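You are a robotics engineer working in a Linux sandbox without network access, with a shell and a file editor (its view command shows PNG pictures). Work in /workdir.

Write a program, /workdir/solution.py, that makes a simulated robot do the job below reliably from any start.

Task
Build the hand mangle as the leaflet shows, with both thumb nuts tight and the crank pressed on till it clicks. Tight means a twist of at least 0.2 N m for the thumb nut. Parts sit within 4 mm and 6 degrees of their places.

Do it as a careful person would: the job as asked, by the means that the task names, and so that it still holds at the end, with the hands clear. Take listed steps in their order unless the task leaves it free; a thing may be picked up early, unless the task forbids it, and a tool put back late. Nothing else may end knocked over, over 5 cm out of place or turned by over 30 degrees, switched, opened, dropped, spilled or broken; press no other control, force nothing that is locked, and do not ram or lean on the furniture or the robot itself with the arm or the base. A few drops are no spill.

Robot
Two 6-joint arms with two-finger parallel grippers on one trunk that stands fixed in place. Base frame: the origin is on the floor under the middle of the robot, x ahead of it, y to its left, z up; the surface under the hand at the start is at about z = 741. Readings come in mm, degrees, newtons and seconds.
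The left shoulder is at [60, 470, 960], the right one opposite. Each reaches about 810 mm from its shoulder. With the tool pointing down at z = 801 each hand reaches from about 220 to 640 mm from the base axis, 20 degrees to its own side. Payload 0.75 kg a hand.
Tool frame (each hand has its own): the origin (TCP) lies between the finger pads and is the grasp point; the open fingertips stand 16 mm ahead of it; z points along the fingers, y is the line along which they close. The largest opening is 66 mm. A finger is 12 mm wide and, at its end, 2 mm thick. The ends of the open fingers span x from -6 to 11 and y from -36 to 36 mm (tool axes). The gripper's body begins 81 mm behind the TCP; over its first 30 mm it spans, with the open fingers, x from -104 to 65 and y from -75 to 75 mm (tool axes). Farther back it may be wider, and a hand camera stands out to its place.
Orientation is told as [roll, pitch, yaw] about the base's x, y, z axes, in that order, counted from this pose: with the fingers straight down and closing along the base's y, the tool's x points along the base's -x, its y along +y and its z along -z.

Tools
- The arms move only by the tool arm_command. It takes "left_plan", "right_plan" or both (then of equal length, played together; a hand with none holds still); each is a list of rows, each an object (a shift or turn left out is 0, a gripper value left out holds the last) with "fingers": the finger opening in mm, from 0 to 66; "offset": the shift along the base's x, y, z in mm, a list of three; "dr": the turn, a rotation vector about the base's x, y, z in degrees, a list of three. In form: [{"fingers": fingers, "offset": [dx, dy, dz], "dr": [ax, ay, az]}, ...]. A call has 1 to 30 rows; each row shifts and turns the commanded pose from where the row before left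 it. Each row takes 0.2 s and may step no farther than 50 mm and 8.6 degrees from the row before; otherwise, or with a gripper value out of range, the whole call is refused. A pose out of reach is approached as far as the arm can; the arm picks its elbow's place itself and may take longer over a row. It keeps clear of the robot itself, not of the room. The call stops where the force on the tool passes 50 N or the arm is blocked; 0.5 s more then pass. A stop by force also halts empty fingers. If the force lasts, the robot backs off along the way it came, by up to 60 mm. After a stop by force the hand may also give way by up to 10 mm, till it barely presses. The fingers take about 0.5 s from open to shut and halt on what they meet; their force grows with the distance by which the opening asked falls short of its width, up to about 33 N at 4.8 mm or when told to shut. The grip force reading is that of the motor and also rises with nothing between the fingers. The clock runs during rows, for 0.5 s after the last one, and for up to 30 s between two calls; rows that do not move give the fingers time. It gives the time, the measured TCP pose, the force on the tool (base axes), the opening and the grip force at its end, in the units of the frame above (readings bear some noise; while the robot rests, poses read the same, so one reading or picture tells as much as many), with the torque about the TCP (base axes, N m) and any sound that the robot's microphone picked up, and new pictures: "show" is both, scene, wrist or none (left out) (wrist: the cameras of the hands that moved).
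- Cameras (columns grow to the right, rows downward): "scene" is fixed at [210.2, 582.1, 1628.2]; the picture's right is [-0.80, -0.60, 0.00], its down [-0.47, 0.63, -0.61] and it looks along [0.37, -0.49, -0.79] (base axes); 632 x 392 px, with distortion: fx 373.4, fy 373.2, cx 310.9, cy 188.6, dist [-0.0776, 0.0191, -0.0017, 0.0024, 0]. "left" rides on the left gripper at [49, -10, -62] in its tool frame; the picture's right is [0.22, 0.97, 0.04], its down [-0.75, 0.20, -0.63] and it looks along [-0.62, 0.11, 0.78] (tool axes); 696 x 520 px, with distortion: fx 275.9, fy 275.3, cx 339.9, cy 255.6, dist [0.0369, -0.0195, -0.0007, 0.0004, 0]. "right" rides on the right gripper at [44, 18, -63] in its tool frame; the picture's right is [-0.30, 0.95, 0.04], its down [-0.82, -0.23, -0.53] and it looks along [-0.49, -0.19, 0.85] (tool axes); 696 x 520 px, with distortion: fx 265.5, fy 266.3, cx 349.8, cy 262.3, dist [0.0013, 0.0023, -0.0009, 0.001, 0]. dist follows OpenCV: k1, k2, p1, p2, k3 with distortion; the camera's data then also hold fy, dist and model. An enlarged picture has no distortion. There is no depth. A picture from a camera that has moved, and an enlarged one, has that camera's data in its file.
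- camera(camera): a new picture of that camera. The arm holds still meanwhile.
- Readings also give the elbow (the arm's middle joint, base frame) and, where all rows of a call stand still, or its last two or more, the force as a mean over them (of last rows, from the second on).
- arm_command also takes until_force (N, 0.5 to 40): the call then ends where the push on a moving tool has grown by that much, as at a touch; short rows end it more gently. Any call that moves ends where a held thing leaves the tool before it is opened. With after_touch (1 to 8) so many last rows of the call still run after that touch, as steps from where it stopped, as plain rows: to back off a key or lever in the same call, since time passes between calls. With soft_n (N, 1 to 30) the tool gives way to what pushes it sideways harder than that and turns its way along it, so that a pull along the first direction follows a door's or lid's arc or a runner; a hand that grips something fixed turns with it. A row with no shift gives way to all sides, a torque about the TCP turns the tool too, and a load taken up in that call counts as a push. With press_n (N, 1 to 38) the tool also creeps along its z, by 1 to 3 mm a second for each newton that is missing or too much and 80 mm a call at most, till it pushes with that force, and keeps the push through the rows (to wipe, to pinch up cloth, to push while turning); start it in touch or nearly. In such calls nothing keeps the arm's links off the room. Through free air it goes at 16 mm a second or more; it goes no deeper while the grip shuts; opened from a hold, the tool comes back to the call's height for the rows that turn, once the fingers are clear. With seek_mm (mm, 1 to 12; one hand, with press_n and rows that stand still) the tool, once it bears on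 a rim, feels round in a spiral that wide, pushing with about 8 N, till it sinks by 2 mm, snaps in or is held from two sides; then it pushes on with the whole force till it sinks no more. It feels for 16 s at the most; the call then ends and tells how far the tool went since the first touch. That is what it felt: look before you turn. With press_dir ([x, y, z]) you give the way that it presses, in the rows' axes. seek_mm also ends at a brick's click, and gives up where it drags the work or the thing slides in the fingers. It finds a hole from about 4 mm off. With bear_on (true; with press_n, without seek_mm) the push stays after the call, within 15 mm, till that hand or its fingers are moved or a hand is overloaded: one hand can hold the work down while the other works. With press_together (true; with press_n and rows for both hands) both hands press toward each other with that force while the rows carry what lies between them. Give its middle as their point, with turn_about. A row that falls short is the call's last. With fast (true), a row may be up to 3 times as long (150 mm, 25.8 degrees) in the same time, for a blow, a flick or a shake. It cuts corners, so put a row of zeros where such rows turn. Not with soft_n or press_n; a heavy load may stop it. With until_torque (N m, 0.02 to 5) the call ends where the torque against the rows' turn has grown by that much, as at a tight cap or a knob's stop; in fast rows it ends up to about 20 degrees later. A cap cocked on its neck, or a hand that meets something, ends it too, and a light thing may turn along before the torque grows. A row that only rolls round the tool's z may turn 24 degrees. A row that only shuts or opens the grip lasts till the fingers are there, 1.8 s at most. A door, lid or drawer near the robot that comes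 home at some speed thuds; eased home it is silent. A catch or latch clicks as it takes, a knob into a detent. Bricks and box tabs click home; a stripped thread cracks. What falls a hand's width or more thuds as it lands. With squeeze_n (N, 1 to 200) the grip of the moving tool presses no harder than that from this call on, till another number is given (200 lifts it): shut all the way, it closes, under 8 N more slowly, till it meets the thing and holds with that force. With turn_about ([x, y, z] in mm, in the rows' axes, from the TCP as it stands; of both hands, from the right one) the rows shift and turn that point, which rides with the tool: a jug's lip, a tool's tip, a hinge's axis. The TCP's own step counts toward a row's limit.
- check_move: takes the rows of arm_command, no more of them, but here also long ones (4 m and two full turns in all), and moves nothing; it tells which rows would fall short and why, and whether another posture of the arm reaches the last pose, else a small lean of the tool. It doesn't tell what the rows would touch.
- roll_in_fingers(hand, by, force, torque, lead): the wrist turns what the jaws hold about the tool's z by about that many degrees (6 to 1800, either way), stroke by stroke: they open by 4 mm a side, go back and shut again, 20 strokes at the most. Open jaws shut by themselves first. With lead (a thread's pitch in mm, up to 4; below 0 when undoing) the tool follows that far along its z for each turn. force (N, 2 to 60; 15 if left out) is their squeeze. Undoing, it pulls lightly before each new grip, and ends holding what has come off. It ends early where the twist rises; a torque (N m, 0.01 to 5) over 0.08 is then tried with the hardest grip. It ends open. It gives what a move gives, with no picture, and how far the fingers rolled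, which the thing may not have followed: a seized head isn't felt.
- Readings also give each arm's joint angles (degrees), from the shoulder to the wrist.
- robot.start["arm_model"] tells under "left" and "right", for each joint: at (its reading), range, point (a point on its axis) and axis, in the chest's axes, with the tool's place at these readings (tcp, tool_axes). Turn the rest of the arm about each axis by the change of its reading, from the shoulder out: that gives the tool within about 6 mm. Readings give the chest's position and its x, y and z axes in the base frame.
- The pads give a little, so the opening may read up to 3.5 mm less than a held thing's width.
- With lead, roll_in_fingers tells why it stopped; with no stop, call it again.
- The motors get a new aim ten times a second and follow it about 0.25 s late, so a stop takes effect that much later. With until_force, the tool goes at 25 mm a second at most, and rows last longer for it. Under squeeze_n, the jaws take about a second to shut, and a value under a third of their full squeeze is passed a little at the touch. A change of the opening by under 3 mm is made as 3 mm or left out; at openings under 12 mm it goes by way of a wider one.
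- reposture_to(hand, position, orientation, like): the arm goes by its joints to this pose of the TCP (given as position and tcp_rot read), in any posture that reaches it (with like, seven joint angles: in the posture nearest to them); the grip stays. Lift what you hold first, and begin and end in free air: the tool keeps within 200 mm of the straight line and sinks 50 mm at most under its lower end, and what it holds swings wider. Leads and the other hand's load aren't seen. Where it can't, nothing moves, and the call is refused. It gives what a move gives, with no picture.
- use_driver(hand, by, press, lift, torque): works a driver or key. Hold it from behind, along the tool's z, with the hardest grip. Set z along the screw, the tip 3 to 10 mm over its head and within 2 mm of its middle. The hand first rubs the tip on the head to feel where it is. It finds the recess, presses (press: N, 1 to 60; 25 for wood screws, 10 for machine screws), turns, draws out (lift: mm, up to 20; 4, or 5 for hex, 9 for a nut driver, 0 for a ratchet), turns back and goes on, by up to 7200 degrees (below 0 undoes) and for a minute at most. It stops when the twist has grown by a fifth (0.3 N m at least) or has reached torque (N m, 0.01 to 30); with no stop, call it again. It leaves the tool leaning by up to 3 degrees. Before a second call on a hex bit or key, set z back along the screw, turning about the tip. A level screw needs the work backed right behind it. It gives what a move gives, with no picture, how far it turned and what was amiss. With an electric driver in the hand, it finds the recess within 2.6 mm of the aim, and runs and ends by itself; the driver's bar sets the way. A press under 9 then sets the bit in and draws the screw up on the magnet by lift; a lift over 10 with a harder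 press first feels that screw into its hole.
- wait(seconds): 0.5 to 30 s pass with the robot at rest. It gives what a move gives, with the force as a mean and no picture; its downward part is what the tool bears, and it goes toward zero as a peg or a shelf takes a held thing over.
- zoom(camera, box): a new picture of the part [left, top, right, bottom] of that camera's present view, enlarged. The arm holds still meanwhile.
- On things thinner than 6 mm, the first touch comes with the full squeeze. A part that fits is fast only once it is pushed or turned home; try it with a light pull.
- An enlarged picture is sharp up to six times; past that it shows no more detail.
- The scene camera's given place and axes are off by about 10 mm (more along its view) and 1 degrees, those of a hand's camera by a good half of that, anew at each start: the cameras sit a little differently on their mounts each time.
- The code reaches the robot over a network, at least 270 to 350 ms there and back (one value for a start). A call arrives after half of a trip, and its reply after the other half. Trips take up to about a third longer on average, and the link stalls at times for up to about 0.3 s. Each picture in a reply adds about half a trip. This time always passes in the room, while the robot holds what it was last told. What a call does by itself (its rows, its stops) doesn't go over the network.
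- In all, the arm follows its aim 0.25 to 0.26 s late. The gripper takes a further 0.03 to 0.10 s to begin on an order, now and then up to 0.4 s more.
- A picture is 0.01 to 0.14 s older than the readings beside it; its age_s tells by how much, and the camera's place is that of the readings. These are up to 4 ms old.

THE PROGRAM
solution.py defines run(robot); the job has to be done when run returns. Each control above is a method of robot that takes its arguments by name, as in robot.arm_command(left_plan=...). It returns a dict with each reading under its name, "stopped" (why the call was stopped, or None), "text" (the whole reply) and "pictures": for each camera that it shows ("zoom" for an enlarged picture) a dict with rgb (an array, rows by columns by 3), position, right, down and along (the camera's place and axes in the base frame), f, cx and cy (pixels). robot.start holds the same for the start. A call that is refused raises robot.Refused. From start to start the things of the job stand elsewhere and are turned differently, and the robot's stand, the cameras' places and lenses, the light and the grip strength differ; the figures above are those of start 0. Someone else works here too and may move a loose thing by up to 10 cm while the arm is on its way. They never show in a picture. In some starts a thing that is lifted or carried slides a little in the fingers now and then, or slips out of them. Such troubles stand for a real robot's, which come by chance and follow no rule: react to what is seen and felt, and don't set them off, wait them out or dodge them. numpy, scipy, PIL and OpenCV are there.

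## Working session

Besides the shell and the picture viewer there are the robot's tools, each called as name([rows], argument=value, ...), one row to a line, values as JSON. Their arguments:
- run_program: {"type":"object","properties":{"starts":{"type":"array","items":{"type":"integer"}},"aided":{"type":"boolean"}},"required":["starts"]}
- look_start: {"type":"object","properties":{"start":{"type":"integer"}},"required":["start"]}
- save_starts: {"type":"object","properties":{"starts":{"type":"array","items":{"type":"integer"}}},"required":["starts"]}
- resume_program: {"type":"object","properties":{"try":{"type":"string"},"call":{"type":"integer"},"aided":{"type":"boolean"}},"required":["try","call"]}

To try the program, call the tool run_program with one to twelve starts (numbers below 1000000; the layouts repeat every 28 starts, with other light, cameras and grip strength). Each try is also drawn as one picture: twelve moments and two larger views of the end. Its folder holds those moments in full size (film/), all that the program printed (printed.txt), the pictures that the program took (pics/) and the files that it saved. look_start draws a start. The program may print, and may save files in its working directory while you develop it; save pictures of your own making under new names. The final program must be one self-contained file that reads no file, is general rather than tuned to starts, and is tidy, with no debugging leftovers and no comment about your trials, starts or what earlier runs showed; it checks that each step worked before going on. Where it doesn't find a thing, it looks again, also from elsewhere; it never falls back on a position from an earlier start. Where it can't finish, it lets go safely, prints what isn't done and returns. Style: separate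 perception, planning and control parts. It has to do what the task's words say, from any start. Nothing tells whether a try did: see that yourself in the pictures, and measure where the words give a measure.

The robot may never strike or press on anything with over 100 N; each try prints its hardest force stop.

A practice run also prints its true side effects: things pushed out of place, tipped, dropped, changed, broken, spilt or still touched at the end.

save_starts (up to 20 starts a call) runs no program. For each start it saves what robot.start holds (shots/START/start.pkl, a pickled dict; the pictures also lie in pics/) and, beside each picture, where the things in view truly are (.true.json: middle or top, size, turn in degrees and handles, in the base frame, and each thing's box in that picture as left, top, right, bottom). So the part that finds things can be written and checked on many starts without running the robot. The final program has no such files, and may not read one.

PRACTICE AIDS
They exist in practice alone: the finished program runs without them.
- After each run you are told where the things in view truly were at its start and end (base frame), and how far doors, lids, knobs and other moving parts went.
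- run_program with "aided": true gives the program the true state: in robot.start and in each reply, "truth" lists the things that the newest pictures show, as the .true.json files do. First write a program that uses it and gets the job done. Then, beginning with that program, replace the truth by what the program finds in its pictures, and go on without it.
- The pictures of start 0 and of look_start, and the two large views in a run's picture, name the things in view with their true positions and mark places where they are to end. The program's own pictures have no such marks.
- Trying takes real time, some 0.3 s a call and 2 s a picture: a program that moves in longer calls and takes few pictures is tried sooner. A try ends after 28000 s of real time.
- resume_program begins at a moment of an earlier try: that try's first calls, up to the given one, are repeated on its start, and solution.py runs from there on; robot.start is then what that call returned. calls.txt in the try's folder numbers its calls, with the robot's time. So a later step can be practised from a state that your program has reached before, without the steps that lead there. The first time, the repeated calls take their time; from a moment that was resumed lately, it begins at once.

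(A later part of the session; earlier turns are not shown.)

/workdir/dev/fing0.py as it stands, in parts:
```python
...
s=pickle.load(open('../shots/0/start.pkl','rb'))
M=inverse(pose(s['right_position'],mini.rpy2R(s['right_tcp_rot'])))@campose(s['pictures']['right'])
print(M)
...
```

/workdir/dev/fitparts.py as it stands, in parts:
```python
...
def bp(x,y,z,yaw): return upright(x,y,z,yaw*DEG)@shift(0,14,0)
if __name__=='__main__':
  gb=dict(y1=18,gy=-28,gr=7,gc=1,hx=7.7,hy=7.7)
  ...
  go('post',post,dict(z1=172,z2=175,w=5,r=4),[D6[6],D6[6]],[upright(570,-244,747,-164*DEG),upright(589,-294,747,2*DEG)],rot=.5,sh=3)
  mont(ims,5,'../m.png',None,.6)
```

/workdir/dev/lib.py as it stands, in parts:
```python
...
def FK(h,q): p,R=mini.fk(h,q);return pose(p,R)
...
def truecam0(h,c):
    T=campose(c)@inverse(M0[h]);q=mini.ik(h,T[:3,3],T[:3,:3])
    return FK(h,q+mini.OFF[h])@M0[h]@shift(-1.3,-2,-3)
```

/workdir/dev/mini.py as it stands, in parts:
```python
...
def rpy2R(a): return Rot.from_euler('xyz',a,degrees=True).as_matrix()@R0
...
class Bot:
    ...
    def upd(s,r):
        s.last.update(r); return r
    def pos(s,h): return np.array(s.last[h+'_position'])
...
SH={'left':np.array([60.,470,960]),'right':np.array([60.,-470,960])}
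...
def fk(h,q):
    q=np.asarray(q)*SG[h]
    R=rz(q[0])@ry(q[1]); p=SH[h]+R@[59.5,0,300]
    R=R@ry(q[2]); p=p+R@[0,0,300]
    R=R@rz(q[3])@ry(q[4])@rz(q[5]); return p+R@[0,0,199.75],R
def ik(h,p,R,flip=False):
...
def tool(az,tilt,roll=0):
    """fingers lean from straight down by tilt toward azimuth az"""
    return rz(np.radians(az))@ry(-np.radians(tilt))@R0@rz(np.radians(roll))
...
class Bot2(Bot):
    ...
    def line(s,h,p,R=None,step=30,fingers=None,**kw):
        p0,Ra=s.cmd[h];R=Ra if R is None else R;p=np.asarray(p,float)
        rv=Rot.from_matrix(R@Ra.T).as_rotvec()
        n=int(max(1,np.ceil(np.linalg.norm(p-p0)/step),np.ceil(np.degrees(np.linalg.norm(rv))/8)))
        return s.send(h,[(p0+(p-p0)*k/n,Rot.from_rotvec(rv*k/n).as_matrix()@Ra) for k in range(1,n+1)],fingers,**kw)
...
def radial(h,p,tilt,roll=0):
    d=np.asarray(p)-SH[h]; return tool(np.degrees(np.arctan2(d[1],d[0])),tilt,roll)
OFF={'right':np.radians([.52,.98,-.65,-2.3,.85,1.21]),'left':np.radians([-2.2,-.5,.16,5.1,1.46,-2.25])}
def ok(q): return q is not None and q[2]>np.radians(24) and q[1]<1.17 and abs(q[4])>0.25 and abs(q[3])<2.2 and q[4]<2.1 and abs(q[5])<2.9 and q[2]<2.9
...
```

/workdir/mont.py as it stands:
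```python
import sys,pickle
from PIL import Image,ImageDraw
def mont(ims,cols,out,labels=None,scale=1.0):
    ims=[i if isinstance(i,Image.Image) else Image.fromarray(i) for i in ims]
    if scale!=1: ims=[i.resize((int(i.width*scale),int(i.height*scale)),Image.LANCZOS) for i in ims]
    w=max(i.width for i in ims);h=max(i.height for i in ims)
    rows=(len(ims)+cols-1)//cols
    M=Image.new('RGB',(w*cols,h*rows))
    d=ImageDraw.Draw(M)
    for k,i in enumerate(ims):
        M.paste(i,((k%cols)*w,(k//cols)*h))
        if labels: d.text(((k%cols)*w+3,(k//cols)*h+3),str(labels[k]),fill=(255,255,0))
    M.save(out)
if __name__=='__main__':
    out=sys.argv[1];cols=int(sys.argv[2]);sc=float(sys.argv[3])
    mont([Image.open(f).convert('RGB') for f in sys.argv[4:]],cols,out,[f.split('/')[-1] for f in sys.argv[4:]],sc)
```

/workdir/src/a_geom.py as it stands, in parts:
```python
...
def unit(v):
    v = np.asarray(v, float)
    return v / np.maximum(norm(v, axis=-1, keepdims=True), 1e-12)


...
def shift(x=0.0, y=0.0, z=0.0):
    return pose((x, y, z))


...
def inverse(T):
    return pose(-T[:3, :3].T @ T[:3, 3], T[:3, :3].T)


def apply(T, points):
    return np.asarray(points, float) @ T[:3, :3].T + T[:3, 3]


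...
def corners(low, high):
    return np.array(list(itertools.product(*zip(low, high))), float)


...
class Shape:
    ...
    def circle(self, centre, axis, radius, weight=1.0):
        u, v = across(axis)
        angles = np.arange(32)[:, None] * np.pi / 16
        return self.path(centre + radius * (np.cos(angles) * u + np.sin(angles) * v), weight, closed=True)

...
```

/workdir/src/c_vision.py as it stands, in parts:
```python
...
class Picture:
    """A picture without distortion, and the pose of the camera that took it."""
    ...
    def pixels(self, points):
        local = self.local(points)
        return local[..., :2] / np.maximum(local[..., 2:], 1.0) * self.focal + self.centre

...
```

run_program(starts=[0], aided=true)

```text
start 0: the program ran to its end; ended at 63 s after 51 calls; force stops 0; side effects: none; picture: runs/011_start0/film.png
truly, at the start (base frame, mm): mangle base middle [527.0, -15.0, 790.0], turned -92.0 degrees; drip pan middle [584.0, 199.0, 757.0], turned 171.0 degrees; feed shelf middle [369.0, 180.0, 754.0], turned -90.0 degrees; top bar middle [519.0, 277.0, 754.0], turned 171.0 degrees; long axle roller middle [535.0, 425.0, 769.0], turned 81.0 degrees; short axle roller middle [521.0, 352.0, 769.0], turned 81.0 degrees; square post middle [570.0, -244.0, 845.0], turned -164.0 degrees; beech bearing middle [633.0, -38.0, 758.0], turned -167.0 degrees; red bearing middle [515.0, -298.0, 770.0], turned -92.0 degrees; black bearing middle [499.0, -362.0, 759.0], turned -118.0 degrees; pressure spring middle [474.0, -404.0, 761.0], turned 17.0 degrees; thick washer middle [379.0, -339.0, 757.0], turned 88.0 degrees; square post middle [589.0, -294.0, 845.0], turned 2.0 degrees; beech bearing middle [580.0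, -515.0, 758.0], turned -135.0 degrees; red bearing middle [408.0, -46.0, 764.0], turned 11.0 degrees; black bearing middle [323.0, -13.0, 753.0], turned -53.0 degrees
truly, at the end (base frame, mm): mangle base middle [527.0, -15.0, 790.0], turned -92.0 degrees; drip pan middle [584.0, 199.0, 757.0], turned 171.0 degrees; feed shelf middle [369.0, 180.0, 754.0], turned -90.0 degrees; top bar middle [519.0, 277.0, 754.0], turned 171.0 degrees; long axle roller middle [535.0, 425.0, 769.0], turned 81.0 degrees; short axle roller middle [521.0, 352.0, 769.0], turned 81.0 degrees; square post middle [570.0, -244.0, 845.0], turned -164.0 degrees; beech bearing middle [633.0, -38.0, 758.0], turned -167.0 degrees; red bearing middle [515.0, -298.0, 770.0], turned -92.0 degrees; black bearing middle [499.0, -362.0, 759.0], turned -118.0 degrees; pressure spring middle [474.0, -404.0, 761.0], turned 17.0 degrees; thick washer middle [379.0, -339.0, 757.0], turned 88.0 degrees; square post middle [589.0, -294.0, 845.0], turned 2.0 degrees; beech bearing middle [580.0, -515.0, 758.0], turned -135.0 degrees; red bearing middle [408.0, -46.0, 764.0], turned 11.0 degrees; black bearing middle [323.0, -13.0, 753.0], turned -53.0 degrees
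[ 365.77448008 -105.59216484  960.07034478] [ 340.05140816 -136.24772822 1011.29104376]
-45 55
```

```bash
cd /workdir/dev && cat > hand.py <<'EOF'
from lib import *
D=pickle.load(open('../runs/011_start0/data.pkl','rb'))['pics'][1::2]
def toolpose(r):
    q=mini.ik('right',r['right_position'],mini.rpy2R(r['right_tcp_rot']));return FK('right',q+mini.OFF['right'])
def grid(pic,T,axis):
    im=cv2.resize(np.clip((pic.rgb/255.)**.6*255,0,255).astype(np.uint8),None,fx=1.4,fy=1.4,interpolation=cv2.INTER_CUBIC)
    e=apply(inverse(T),pic.eye)-[0,0,-65];u=unit(np.cross(e,Z));u=X if abs(u[0])>abs(u[1]) else Y
    for a in range(-100,101,20):
        for z in range(-220,21,20):
            p=(pic.pixels(apply(T,a*u+z*Z))+.5)*1.4-.5
            cv2.circle(im,tuple(map(int,p)),3 if a%100==0 and z%100==0 else 1,(255,255,0) if a>=0 else (0,255,255),-1)
    cv2.putText(im,str(u)+str(e.round()),(10,30),0,.7,(255,0,0),2)
    return im
if __name__=='__main__':
  ims=[]
  for i in eval(sys.argv[1]):
    d=D[i];pic=Picture(d[2],truecam0('left',d[2]));ims.append(grid(pic,toolpose(d[3]),0))
  mont(ims,2,'../m.png')
EOF
python3 hand.py "[0,2,4,9]"
```

```text
(no output)
```

View /workdir/m.png

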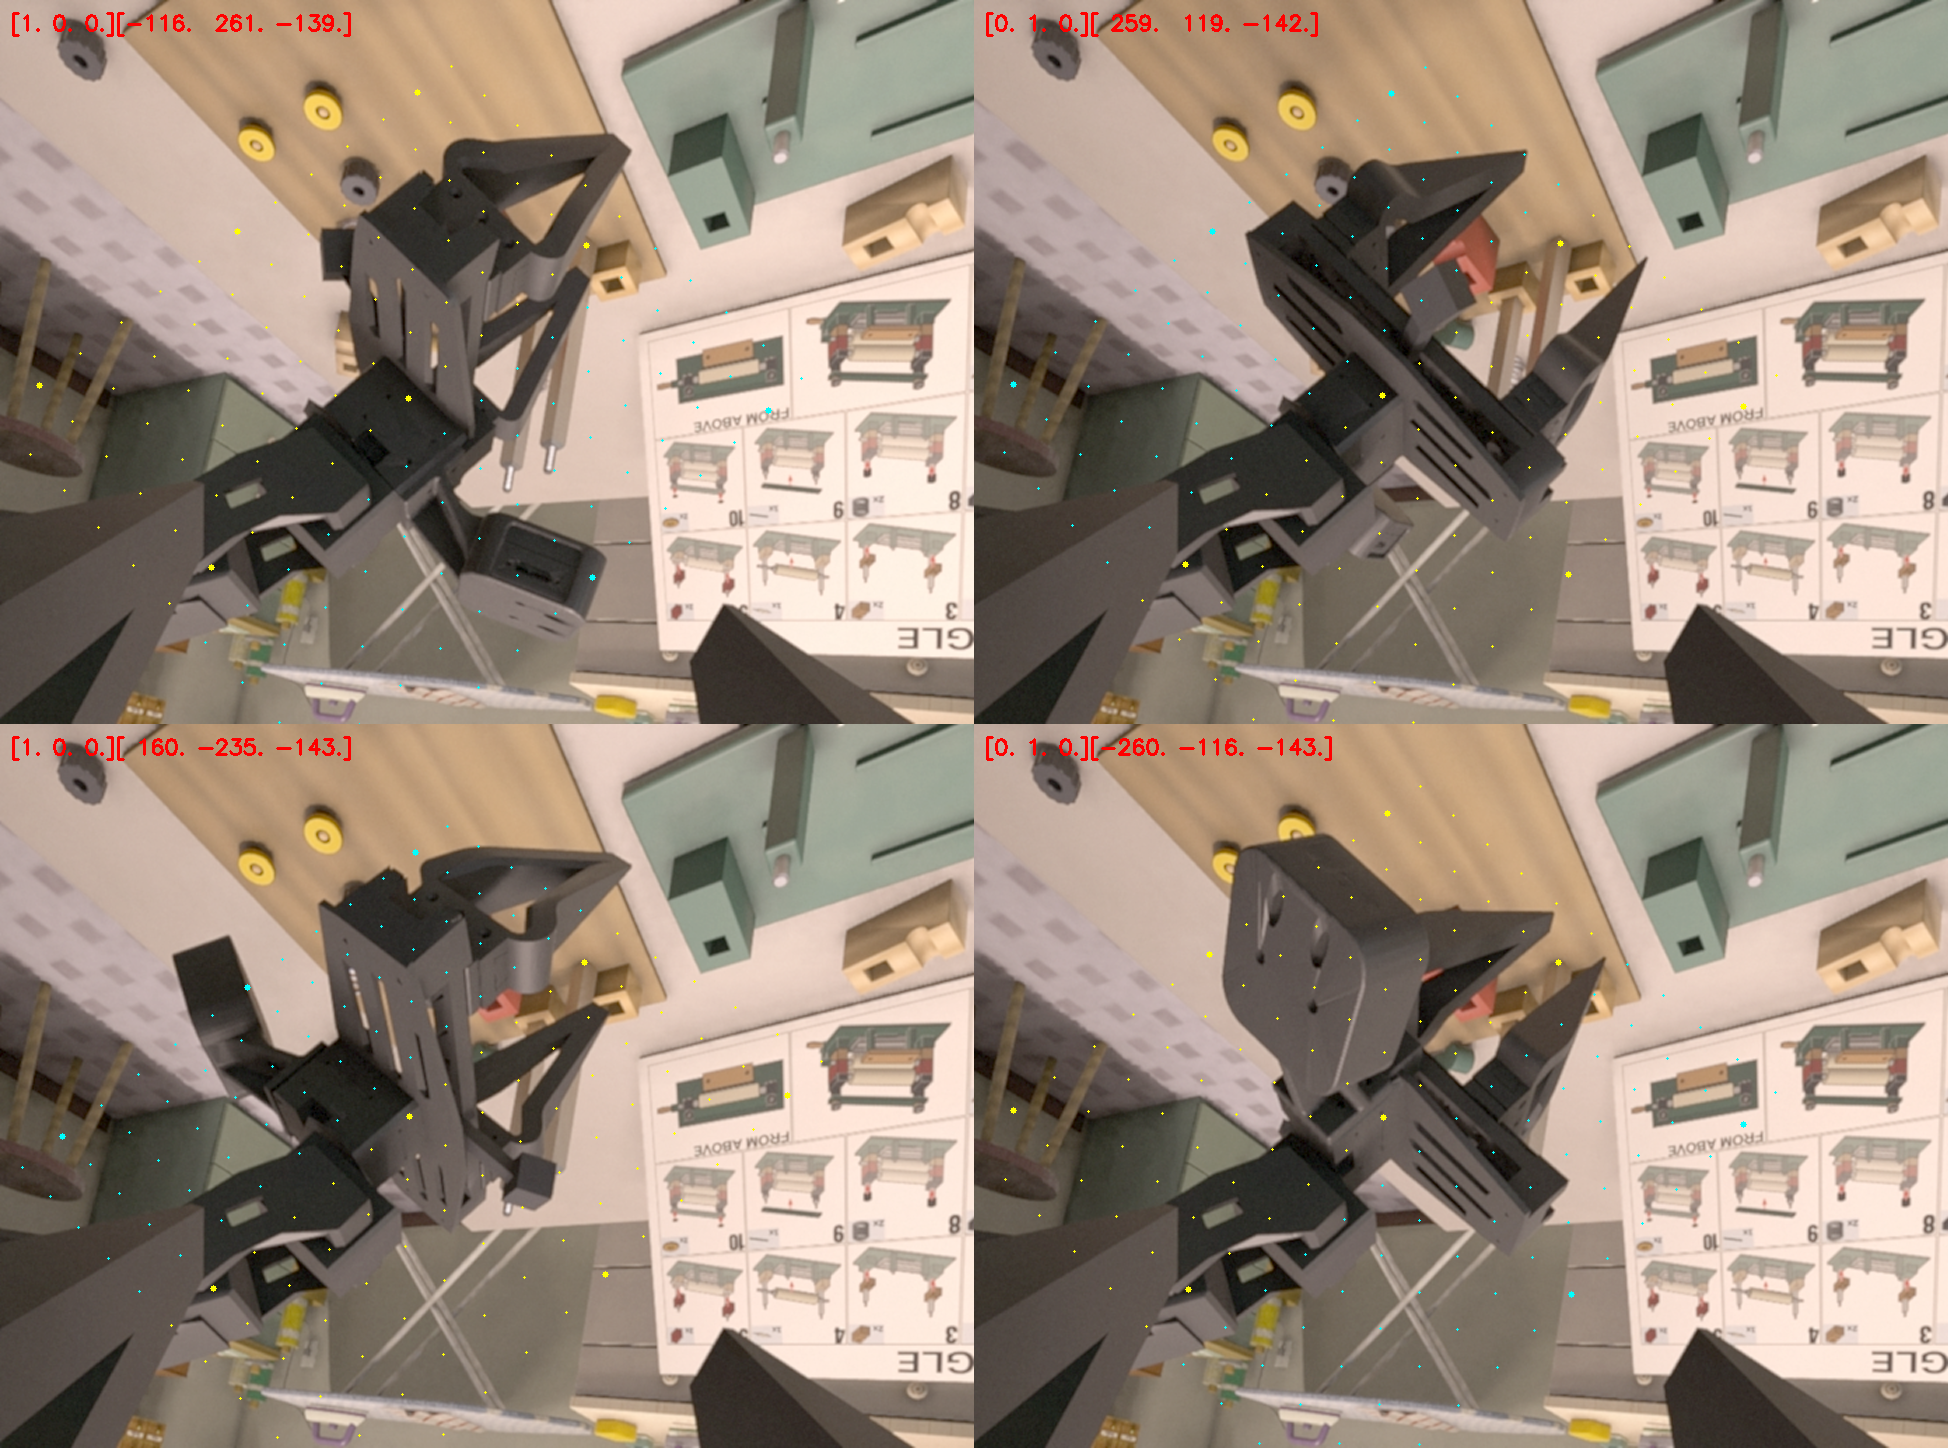

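```bash
cd /workdir/dev && cat > hand2.py <<'EOF'
from hand import *
def frustum(levels):
    return np.array([(x,y,z) for z,x0,x1,y0,y1 in levels for x in(x0,x1) for y in(y0,y1)],float)
def model(w,cam):
    S=[]
    for k in(-1,1):
        S.append((frustum([(15.5,-5.5,5.5,0,2.5),(-40,-20,20,6,27)])+[0,w/2,0])*[1,k,1])
        S.append((frustum([(-40,-20,20,6,27),(-68,-20,20,6,27)])+[0,w/2,0])*[1,k,1])
    S.append(corners((-20,-76,-97),(20,76,-68)))
    S.append(corners((-26,-20,-135),(26,20,-97)))
    S.append(corners((-26,-26,-220),(26,26,-135)))
    S.append(frustum([(-81,-104,-96,-24,24),(-99,-116,-60,-24,24),(-130,-70,-26,-24,24)]))
    S.append(corners(cam-[8,9,16],cam+[14,9,4]))
    return S
def hull(im,pic,T,V,sc,col):
    u=(pic.pixels(apply(T,V))+.5)*sc-.5
    cv2.polylines(im,[cv2.convexHull(np.int32(u*8))],True,col,1,cv2.LINE_AA,3)
if __name__=='__main__':
  ims=[]
  for i in eval(sys.argv[1]):
    d=D[i];pic=Picture(d[2],truecam0('left',d[2]));T=toolpose(d[3])
    im=cv2.resize(np.clip((pic.rgb/255.)**.6*255,0,255).astype(np.uint8),None,fx=1.7,fy=1.7,interpolation=cv2.INTER_CUBIC)
    for k,V in enumerate(model(d[3]['right_gripper_width'],(M0['right']@shift(-1.3,-2,-3))[:3,3])): hull(im,pic,T,V,1.7,[(255,255,0),(0,255,255),(255,80,80)][k%3])
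    ims.append(im[100:,150:900])
  mont(ims,3,'../m.png',None,.9)
EOF
python3 hand2.py "[0,1,2,3,8,10]"
```

```text
(no output)
```

View /workdir/m.png

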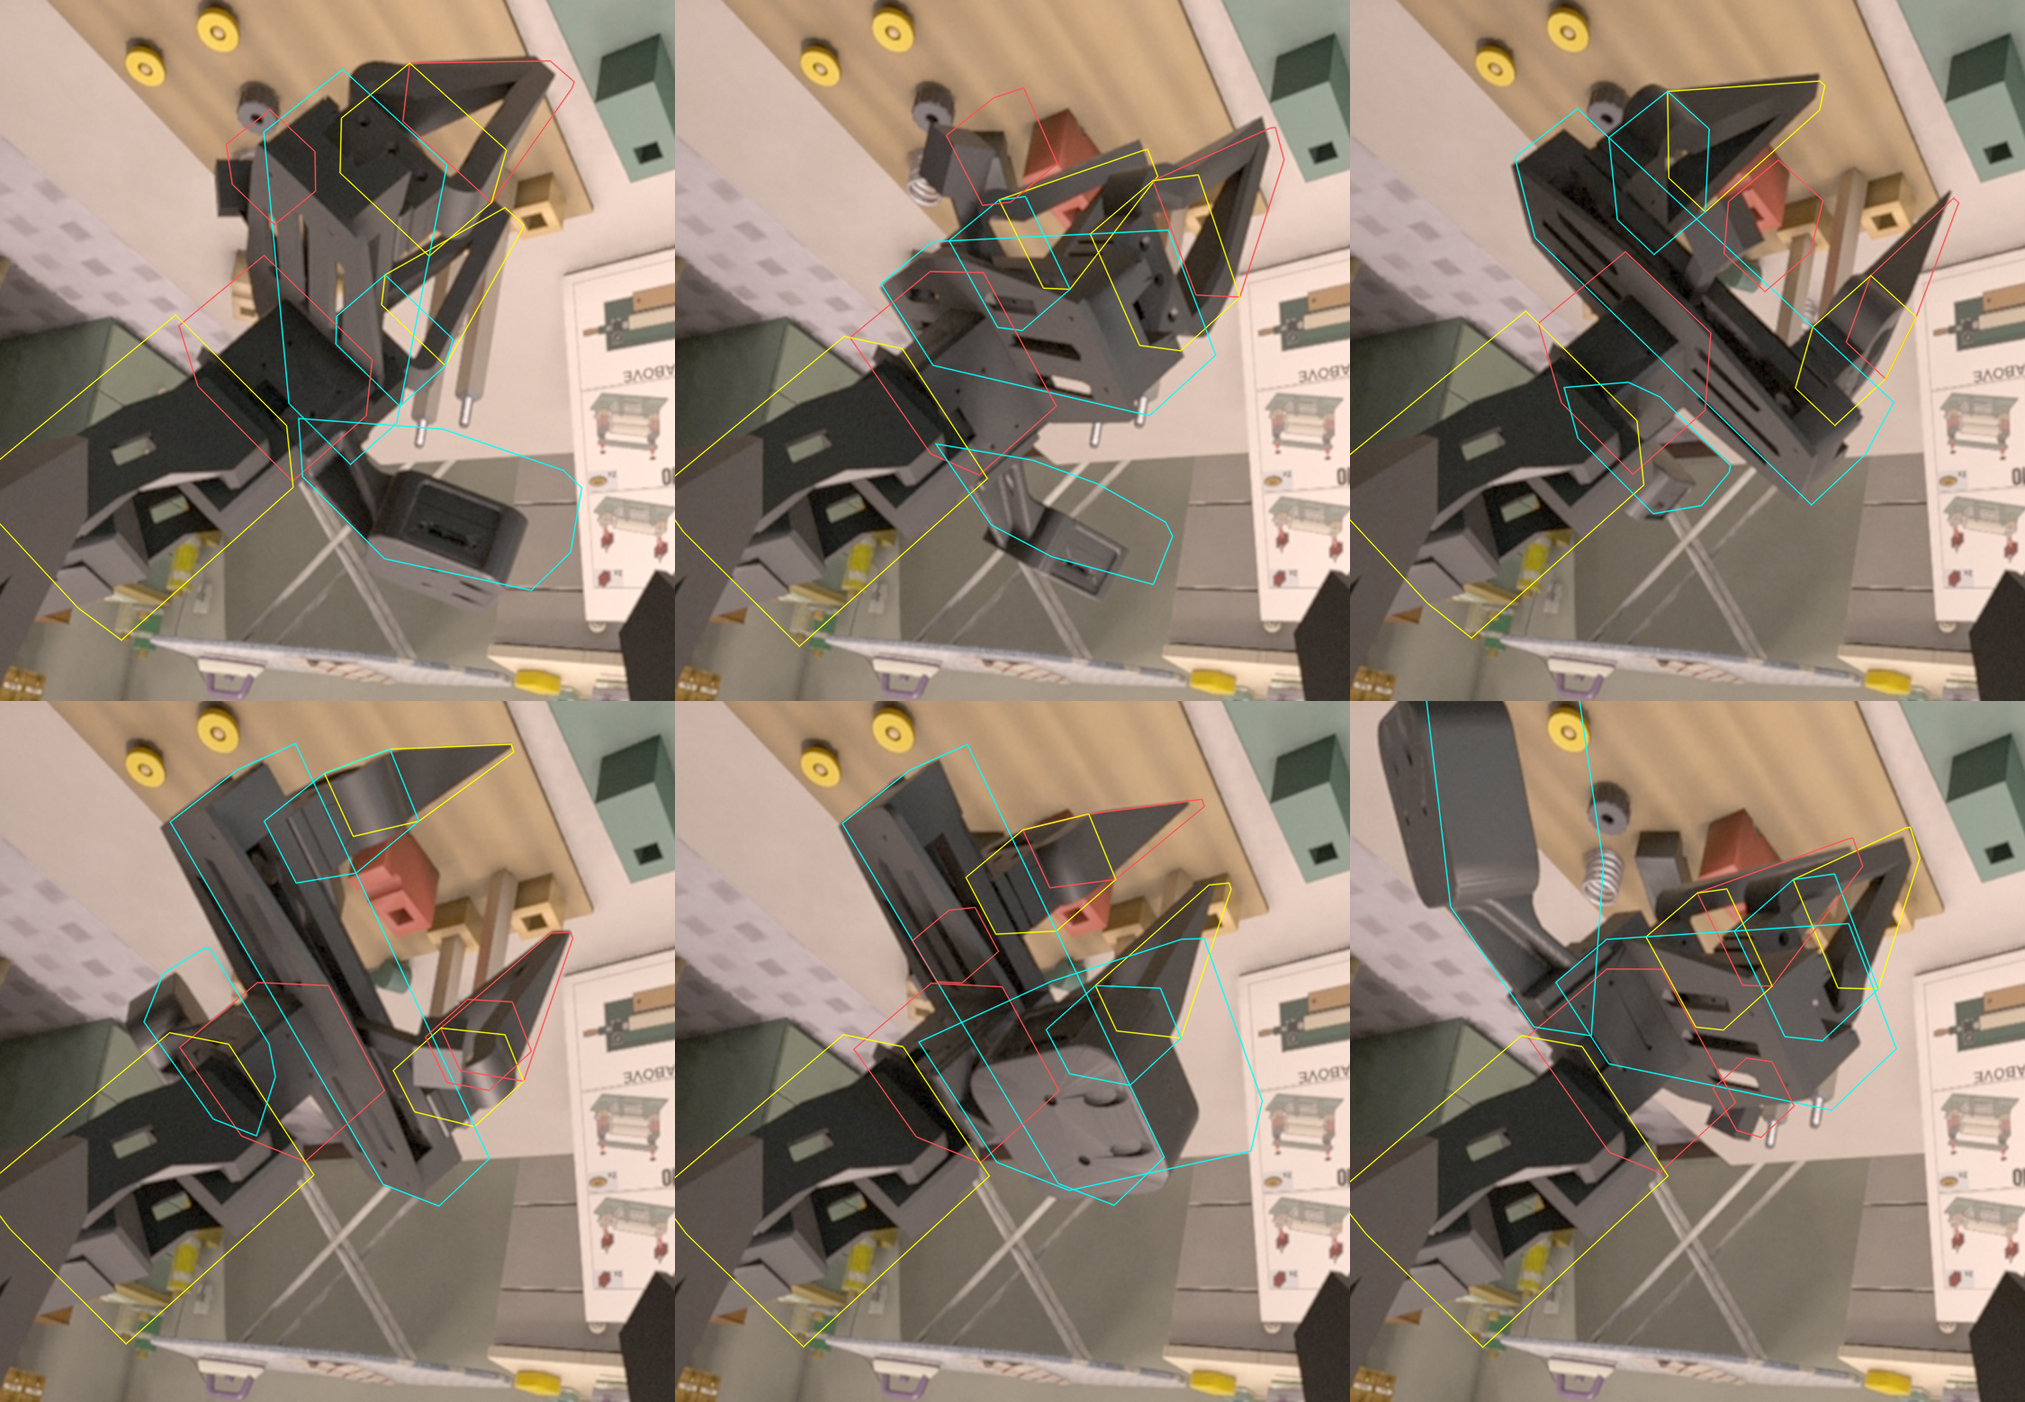

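```bash
cd /workdir/dev && cat > hand3.py <<'EOF'
from hand import *
xs=np.arange(-130,90,1.5);ys=np.arange(-90,90,1.5);zs=np.arange(-170,30,1.5)
G=np.stack(np.meshgrid(xs,ys,zs,indexing='ij'),-1).astype(np.float32).reshape(-1,3)
keep=np.ones(len(G),bool);ms=[]
for i,d in enumerate(D):
    pic=Picture(d[2],truecam0('left',d[2]));T=toolpose(d[3]);w=d[3]['right_gripper_width']
    im=pic.smooth;v=im.max(2);sat=(v-im.min(2))/(v+1)
    free=((v>115)|((v>55)&(im[...,0]-im[...,2]>18))|((v>50)&(im[...,1]-im[...,2]>8))).astype(np.uint8)
    ms.append(free*255)
    P=G[keep].copy();sel=np.ones(len(P),bool)
    if w<60: sel=(P[:,2]<-75)|(np.abs(P[:,0])>32)
    u=np.clip(np.rint(pic.pixels(apply(T,P))).astype(int),0,pic.size-1)
    k=np.flatnonzero(keep);keep[k[sel&(free[u[:,1],u[:,0]]>0)]]=False
V=keep.reshape(len(xs),len(ys),len(zs))
def show(A,a,b):
    im=cv2.cvtColor(cv2.resize(np.clip(A.T*12+60*(A.T>0),0,255).astype(np.uint8),None,fx=6,fy=6,interpolation=0),cv2.COLOR_GRAY2RGB)
    for t in range(-180,100,20):
        cv2.line(im,(int((t-a[0]+.75)*4),0),(int((t-a[0]+.75)*4),2000),(0,120,0));cv2.putText(im,str(t),(int((t-a[0])*4)+2,12),0,.5,(255,255,0))
        cv2.line(im,(0,int((t-b[0]+.75)*4)),(2000,int((t-b[0]+.75)*4)),(0,120,0));cv2.putText(im,str(t),(0,int((t-b[0])*4)-2),0,.5,(255,255,0))
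    return im
mont([show(V.sum(1),xs,zs),show(V.sum(0),ys,zs),show(V[:,:,zs>-75].sum(2),xs,ys),show(V[:,:,(zs<-75)&(zs>-140)].sum(2),xs,ys)],2,'../m.png')
EOF
python3 hand3.py
```

```text
(no output)
```

View /workdir/m.png

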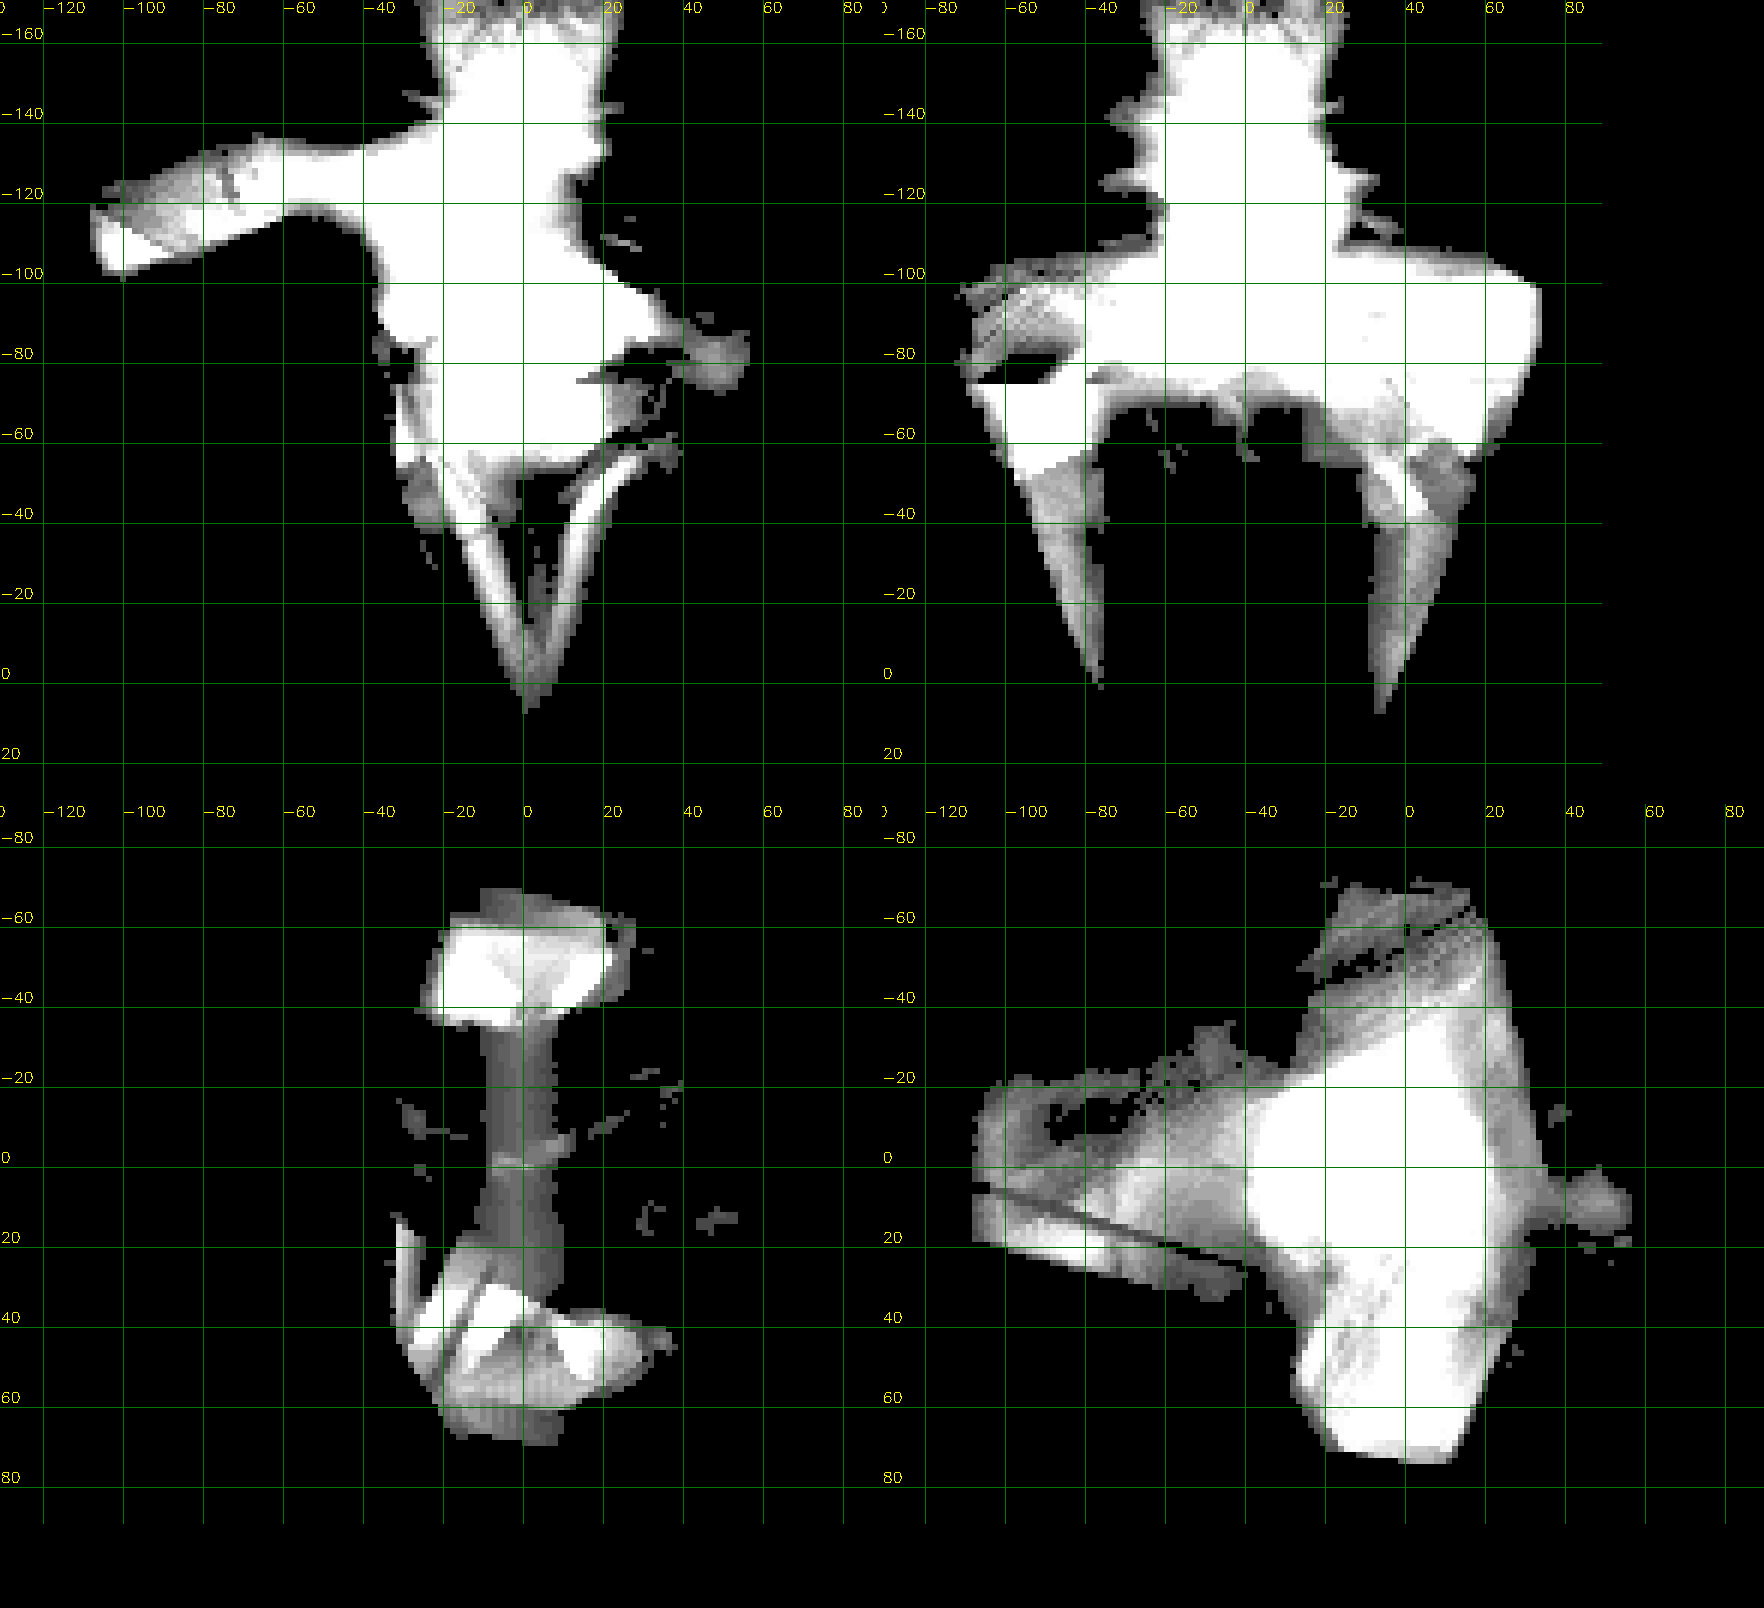

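```bash
cd /workdir && cat > /tmp/run.py <<'EOF'
def run(robot):
    np.set_printoptions(suppress=True,linewidth=160)
    b=Bot2(robot);rng=np.random.default_rng(1);log=[]
    q={h:ik(h,b.pos(h),b.R(h)) for h in SH}
    for h in SH: b.cmd[h]=(b.pos(h),b.R(h))
    def go(t,slow=1,hold=0):
        for n in range(slow,200):
            P={h:[fk(h,q[h]+(t[h]-q[h])*k/n) for k in range(n+1)] for h in SH}
            if all(np.linalg.norm(a[0]-c[0])<45 and Rot.from_matrix(a[1]@c[1].T).magnitude()<np.radians(8.3) for h in SH for a,c in zip(P[h],P[h][1:])): break
        rows={h:b.rows(h,P[h][1:]+[P[h][-1]]*hold) for h in SH}
        for i in range(0,n+hold,30):
            r=b.upd(robot.arm_command(left_plan=rows['left'][i:i+30],right_plan=rows['right'][i:i+30]))
        if r['stopped']: print(r['stopped'])
        q.update(t);log.append(({h:q[h].copy() for h in SH},n,hold,{k:v for k,v in r.items() if k!='pictures'}))
    def rnd(h):
        while True:
            s=1 if h=='left' else -1
            p=np.array([rng.uniform(300,620),s*rng.uniform(200,520),rng.uniform(1010,1100)])
            R=tool(rng.uniform(-70,70),rng.uniform(0,65),rng.uniform(-90,90));x=ik(h,p,R)
            if ok(x) and (p-200*R[:,2])[1]*s>150 and abs(x[3])<1.7: return x
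    go({h:ik(h,[330,s*330,1100],radial(h,[330,s*330,1100],0)) for h,s in(('left',1),('right',-1))})
    for k in range(12):
        go({h:rnd(h) for h in SH},hold=k%2)
        go(dict(q))
        for j in range(6):
            go({h:q[h]+np.radians(rng.choice([-1,1],6)*rng.uniform(0.1,2,6)*[.5,1,1,.7,.7,.7]) for h in SH},hold=k%2)
        d={h:np.radians(rng.choice([-1,1],6)) for h in SH}
        go({h:q[h]+2*d[h] for h in SH},hold=k%2)
        for j in range(3): go({h:q[h]+.1*d[h] for h in SH},hold=k%2)
    pickle.dump(log,open('data.pkl','wb'))
EOF
cat dev/mini.py /tmp/run.py > solution.py
```

```text
(no output)
```

run_program(starts=[0,1,2,3], aided=true)

```text
start 0: the program ran to its end; ended at 222 s after 146 calls; force stops 0; side effects: none; picture: runs/012_start0/film.png
truly, at the start (base frame, mm): mangle base middle [527.0, -15.0, 790.0], turned -92.0 degrees; drip pan middle [584.0, 199.0, 757.0], turned 171.0 degrees; feed shelf middle [369.0, 180.0, 754.0], turned -90.0 degrees; top bar middle [519.0, 277.0, 754.0], turned 171.0 degrees; long axle roller middle [535.0, 425.0, 769.0], turned 81.0 degrees; short axle roller middle [521.0, 352.0, 769.0], turned 81.0 degrees; square post middle [570.0, -244.0, 845.0], turned -164.0 degrees; beech bearing middle [633.0, -38.0, 758.0], turned -167.0 degrees; red bearing middle [515.0, -298.0, 770.0], turned -92.0 degrees; black bearing middle [499.0, -362.0, 759.0], turned -118.0 degrees; pressure spring middle [474.0, -404.0, 761.0], turned 17.0 degrees; thick washer middle [379.0, -339.0, 757.0], turned 88.0 degrees; square post middle [589.0, -294.0, 845.0], turned 2.0 degrees; beech bearing middle [580.0, -515.0, 758.0], turned -135.0 degrees; red bearing middle [408.0, -46.0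, 764.0], turned 11.0 degrees; black bearing middle [323.0, -13.0, 753.0], turned -53.0 degrees
truly, at the end (base frame, mm): mangle base middle [527.0, -15.0, 790.0], turned -92.0 degrees; drip pan middle [584.0, 199.0, 757.0], turned 171.0 degrees; feed shelf middle [369.0, 180.0, 754.0], turned -90.0 degrees; top bar middle [519.0, 277.0, 754.0], turned 171.0 degrees; long axle roller middle [535.0, 425.0, 769.0], turned 81.0 degrees; short axle roller middle [521.0, 352.0, 769.0], turned 81.0 degrees; square post middle [570.0, -244.0, 845.0], turned -164.0 degrees; beech bearing middle [633.0, -38.0, 758.0], turned -167.0 degrees; red bearing middle [515.0, -298.0, 770.0], turned -92.0 degrees; black bearing middle [499.0, -362.0, 759.0], turned -118.0 degrees; pressure spring middle [474.0, -404.0, 761.0], turned 17.0 degrees; thick washer middle [379.0, -339.0, 757.0], turned 88.0 degrees; square post middle [589.0, -294.0, 845.0], turned 2.0 degrees; beech bearing middle [580.0, -515.0, 758.0], turned -135.0 degrees; red bearing middle [408.0, -46.0, 764.0], turned 11.0 degrees; black bearing middle [323.0, -13.0, 753.0], turned -53.0 degrees

start 1: the program ran to its end; ended at 221 s after 146 calls; force stops 0; side effects: none; picture: runs/012_start1/film.png
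truly, at the start (base frame, mm): mangle base middle [594.0, 32.0, 784.0], turned -111.0 degrees; drip pan middle [681.0, 245.0, 751.0], turned -177.0 degrees; feed shelf middle [457.0, 186.0, 748.0], turned -105.0 degrees; top bar middle [605.0, 312.0, 748.0], turned -175.0 degrees; long axle roller middle [577.0, 380.0, 763.0], turned -87.0 degrees; short axle roller middle [587.0, 456.0, 763.0], turned -87.0 degrees; square post middle [673.0, -230.0, 839.0], turned 86.0 degrees; beech bearing middle [473.0, 57.0, 752.0], turned -148.0 degrees; red bearing middle [577.0, -299.0, 763.0], turned -169.0 degrees; black bearing middle [636.0, -521.0, 747.0], turned 159.0 degrees; pressure spring middle [516.0, -309.0, 755.0], turned -6.0 degrees; thick washer middle [444.0, -313.0, 751.0], turned 67.0 degrees; square post middle [659.0, -294.0, 839.0], turned 69.0 degrees; beech bearing middle [698.0, -394.0, 755.0], turned 84.0 degrees; red bearing middle [604.0, -192.0, 763.0], turned -122.0 degrees; black bearing middle [438.0, -35.0, 747.0], turned 120.0 degrees
truly, at the end (base frame, mm): mangle base middle [594.0, 32.0, 784.0], turned -111.0 degrees; drip pan middle [681.0, 245.0, 751.0], turned -177.0 degrees; feed shelf middle [457.0, 186.0, 748.0], turned -105.0 degrees; top bar middle [605.0, 312.0, 748.0], turned -175.0 degrees; long axle roller middle [577.0, 380.0, 763.0], turned -87.0 degrees; short axle roller middle [587.0, 456.0, 763.0], turned -87.0 degrees; square post middle [673.0, -230.0, 839.0], turned 86.0 degrees; beech bearing middle [473.0, 57.0, 752.0], turned -148.0 degrees; red bearing middle [577.0, -299.0, 763.0], turned -169.0 degrees; black bearing middle [636.0, -521.0, 747.0], turned 159.0 degrees; pressure spring middle [516.0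, -309.0, 755.0], turned -6.0 degrees; thick washer middle [444.0, -313.0, 751.0], turned 67.0 degrees; square post middle [659.0, -294.0, 839.0], turned 69.0 degrees; beech bearing middle [698.0, -394.0, 755.0], turned 84.0 degrees; red bearing middle [604.0, -192.0, 763.0], turned -122.0 degrees; black bearing middle [438.0, -35.0, 747.0], turned 120.0 degrees

start 2: the program ran to its end; ended at 219 s after 146 calls; force stops 0; side effects: none; picture: runs/012_start2/film.png
truly, at the start (base frame, mm): mangle base middle [539.0, -49.0, 789.0], turned -99.0 degrees; drip pan middle [596.0, 171.0, 757.0], turned 175.0 degrees; feed shelf middle [367.0, 31.0, 748.0], turned 154.0 degrees; top bar middle [512.0, 233.0, 754.0], turned 176.0 degrees; long axle roller middle [529.0, 393.0, 769.0], turned 85.0 degrees; short axle roller middle [521.0, 318.0, 769.0], turned 85.0 degrees; square post middle [552.0, -264.0, 844.0], turned 88.0 degrees; beech bearing middle [681.0, -395.0, 757.0], turned -162.0 degrees; red bearing middle [463.0, -319.0, 769.0], turned 58.0 degrees; black bearing middle [469.0, -234.0, 758.0], turned 104.0 degrees; pressure spring middle [360.0, -325.0, 761.0], turned 144.0 degrees; thick washer middle [366.0, -383.0, 757.0], turned -93.0 degrees; square post middle [548.0, -315.0, 844.0], turned 79.0 degrees; beech bearing middle [418.0, -577.0, 757.0], turned 28.0 degrees; red bearing middle [328.0, -127.0, 763.0], turned 148.0 degrees; black bearing middle [398.0, -110.0, 752.0], turned -167.0 degrees
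truly, at the end (base frame, mm): mangle base middle [539.0, -49.0, 789.0], turned -99.0 degrees; drip pan middle [596.0, 171.0, 757.0], turned 175.0 degrees; feed shelf middle [367.0, 31.0, 748.0], turned 154.0 degrees; top bar middle [512.0, 233.0, 754.0], turned 176.0 degrees; long axle roller middle [529.0, 393.0, 769.0], turned 85.0 degrees; short axle roller middle [521.0, 318.0, 769.0], turned 85.0 degrees; square post middle [552.0, -264.0, 844.0], turned 88.0 degrees; red bearing middle [463.0, -319.0, 769.0], turned 58.0 degrees; black bearing middle [469.0, -234.0, 758.0], turned 104.0 degrees; pressure spring middle [360.0, -325.0, 761.0], turned 144.0 degrees; square post middle [548.0, -315.0, 844.0], turned 79.0 degrees; red bearing middle [328.0, -127.0, 763.0], turned 148.0 degrees; black bearing middle [398.0, -110.0, 752.0], turned -167.0 degrees; pressure spring middle [301.0, -222.0, 761.0], turned 103.0 degrees; thumb nut middle [403.0, -394.0, 755.0], turned -163.0 degrees; bearing board middle [442.0, -356.0, 756.0], turned -92.0 degrees

start 3: the program ran to its end; ended at 206 s after 146 calls; force stops 0; side effects: none; picture: runs/012_start3/film.png
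truly, at the start (base frame, mm): mangle base middle [547.0, -62.0, 782.0], turned -91.0 degrees; drip pan middle [351.0, 16.0, 744.0], turned -46.0 degrees; feed shelf middle [364.0, 205.0, 747.0], turned 171.0 degrees; top bar middle [431.0, 256.0, 747.0], turned 170.0 degrees; long axle roller middle [450.0, 328.0, 762.0], turned 89.0 degrees; short axle roller middle [453.0, 403.0, 762.0], turned 89.0 degrees; square post middle [645.0, -261.0, 837.0], turned -92.0 degrees; beech bearing middle [720.0, -464.0, 754.0], turned 112.0 degrees; red bearing middle [580.0, -315.0, 762.0], turned 78.0 degrees; black bearing middle [419.0, -138.0, 745.0], turned 7.0 degrees; pressure spring middle [518.0, -392.0, 754.0], turned 43.0 degrees; thick washer middle [456.0, -413.0, 750.0], turned -82.0 degrees; square post middle [652.0, -326.0, 837.0], turned -75.0 degrees; beech bearing middle [331.0, -329.0, 750.0], turned -166.0 degrees; red bearing middle [351.0, -126.0, 756.0], turned 177.0 degrees; black bearing middle [474.0, -337.0, 751.0], turned -143.0 degrees
truly, at the end (base frame, mm): mangle base middle [547.0, -62.0, 782.0], turned -91.0 degrees; drip pan middle [351.0, 16.0, 744.0], turned -46.0 degrees; feed shelf middle [364.0, 205.0, 747.0], turned 171.0 degrees; top bar middle [431.0, 256.0, 747.0], turned 170.0 degrees; long axle roller middle [450.0, 328.0, 762.0], turned 89.0 degrees; short axle roller middle [453.0, 403.0, 762.0], turned 89.0 degrees; square post middle [645.0, -261.0, 837.0], turned -92.0 degrees; beech bearing middle [720.0, -464.0, 754.0], turned 112.0 degrees; red bearing middle [580.0, -315.0, 762.0], turned 78.0 degrees; black bearing middle [419.0, -138.0, 745.0], turned 7.0 degrees; pressure spring middle [518.0, -392.0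, 754.0], turned 43.0 degrees; thick washer middle [456.0, -413.0, 750.0], turned -82.0 degrees; square post middle [652.0, -326.0, 837.0], turned -75.0 degrees; beech bearing middle [331.0, -329.0, 750.0], turned -166.0 degrees; red bearing middle [351.0, -126.0, 756.0], turned 177.0 degrees; black bearing middle [474.0, -337.0, 751.0], turned -143.0 degrees
```

```bash
ls -la --time-style=full-iso /workdir/runs/01[2-5]*/data.pkl
```

```text
-rw-r--r-- 1 agent agent 643296 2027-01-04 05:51:21.092157325 +0000 /workdir/runs/012_start0/data.pkl
-rw-r--r-- 1 agent agent 643295 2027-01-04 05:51:22.470940699 +0000 /workdir/runs/012_start1/data.pkl
-rw-r--r-- 1 agent agent 643352 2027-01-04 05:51:19.059543206 +0000 /workdir/runs/012_start2/data.pkl
-rw-r--r-- 1 agent agent 642960 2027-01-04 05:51:13.424185869 +0000 /workdir/runs/012_start3/data.pkl
```

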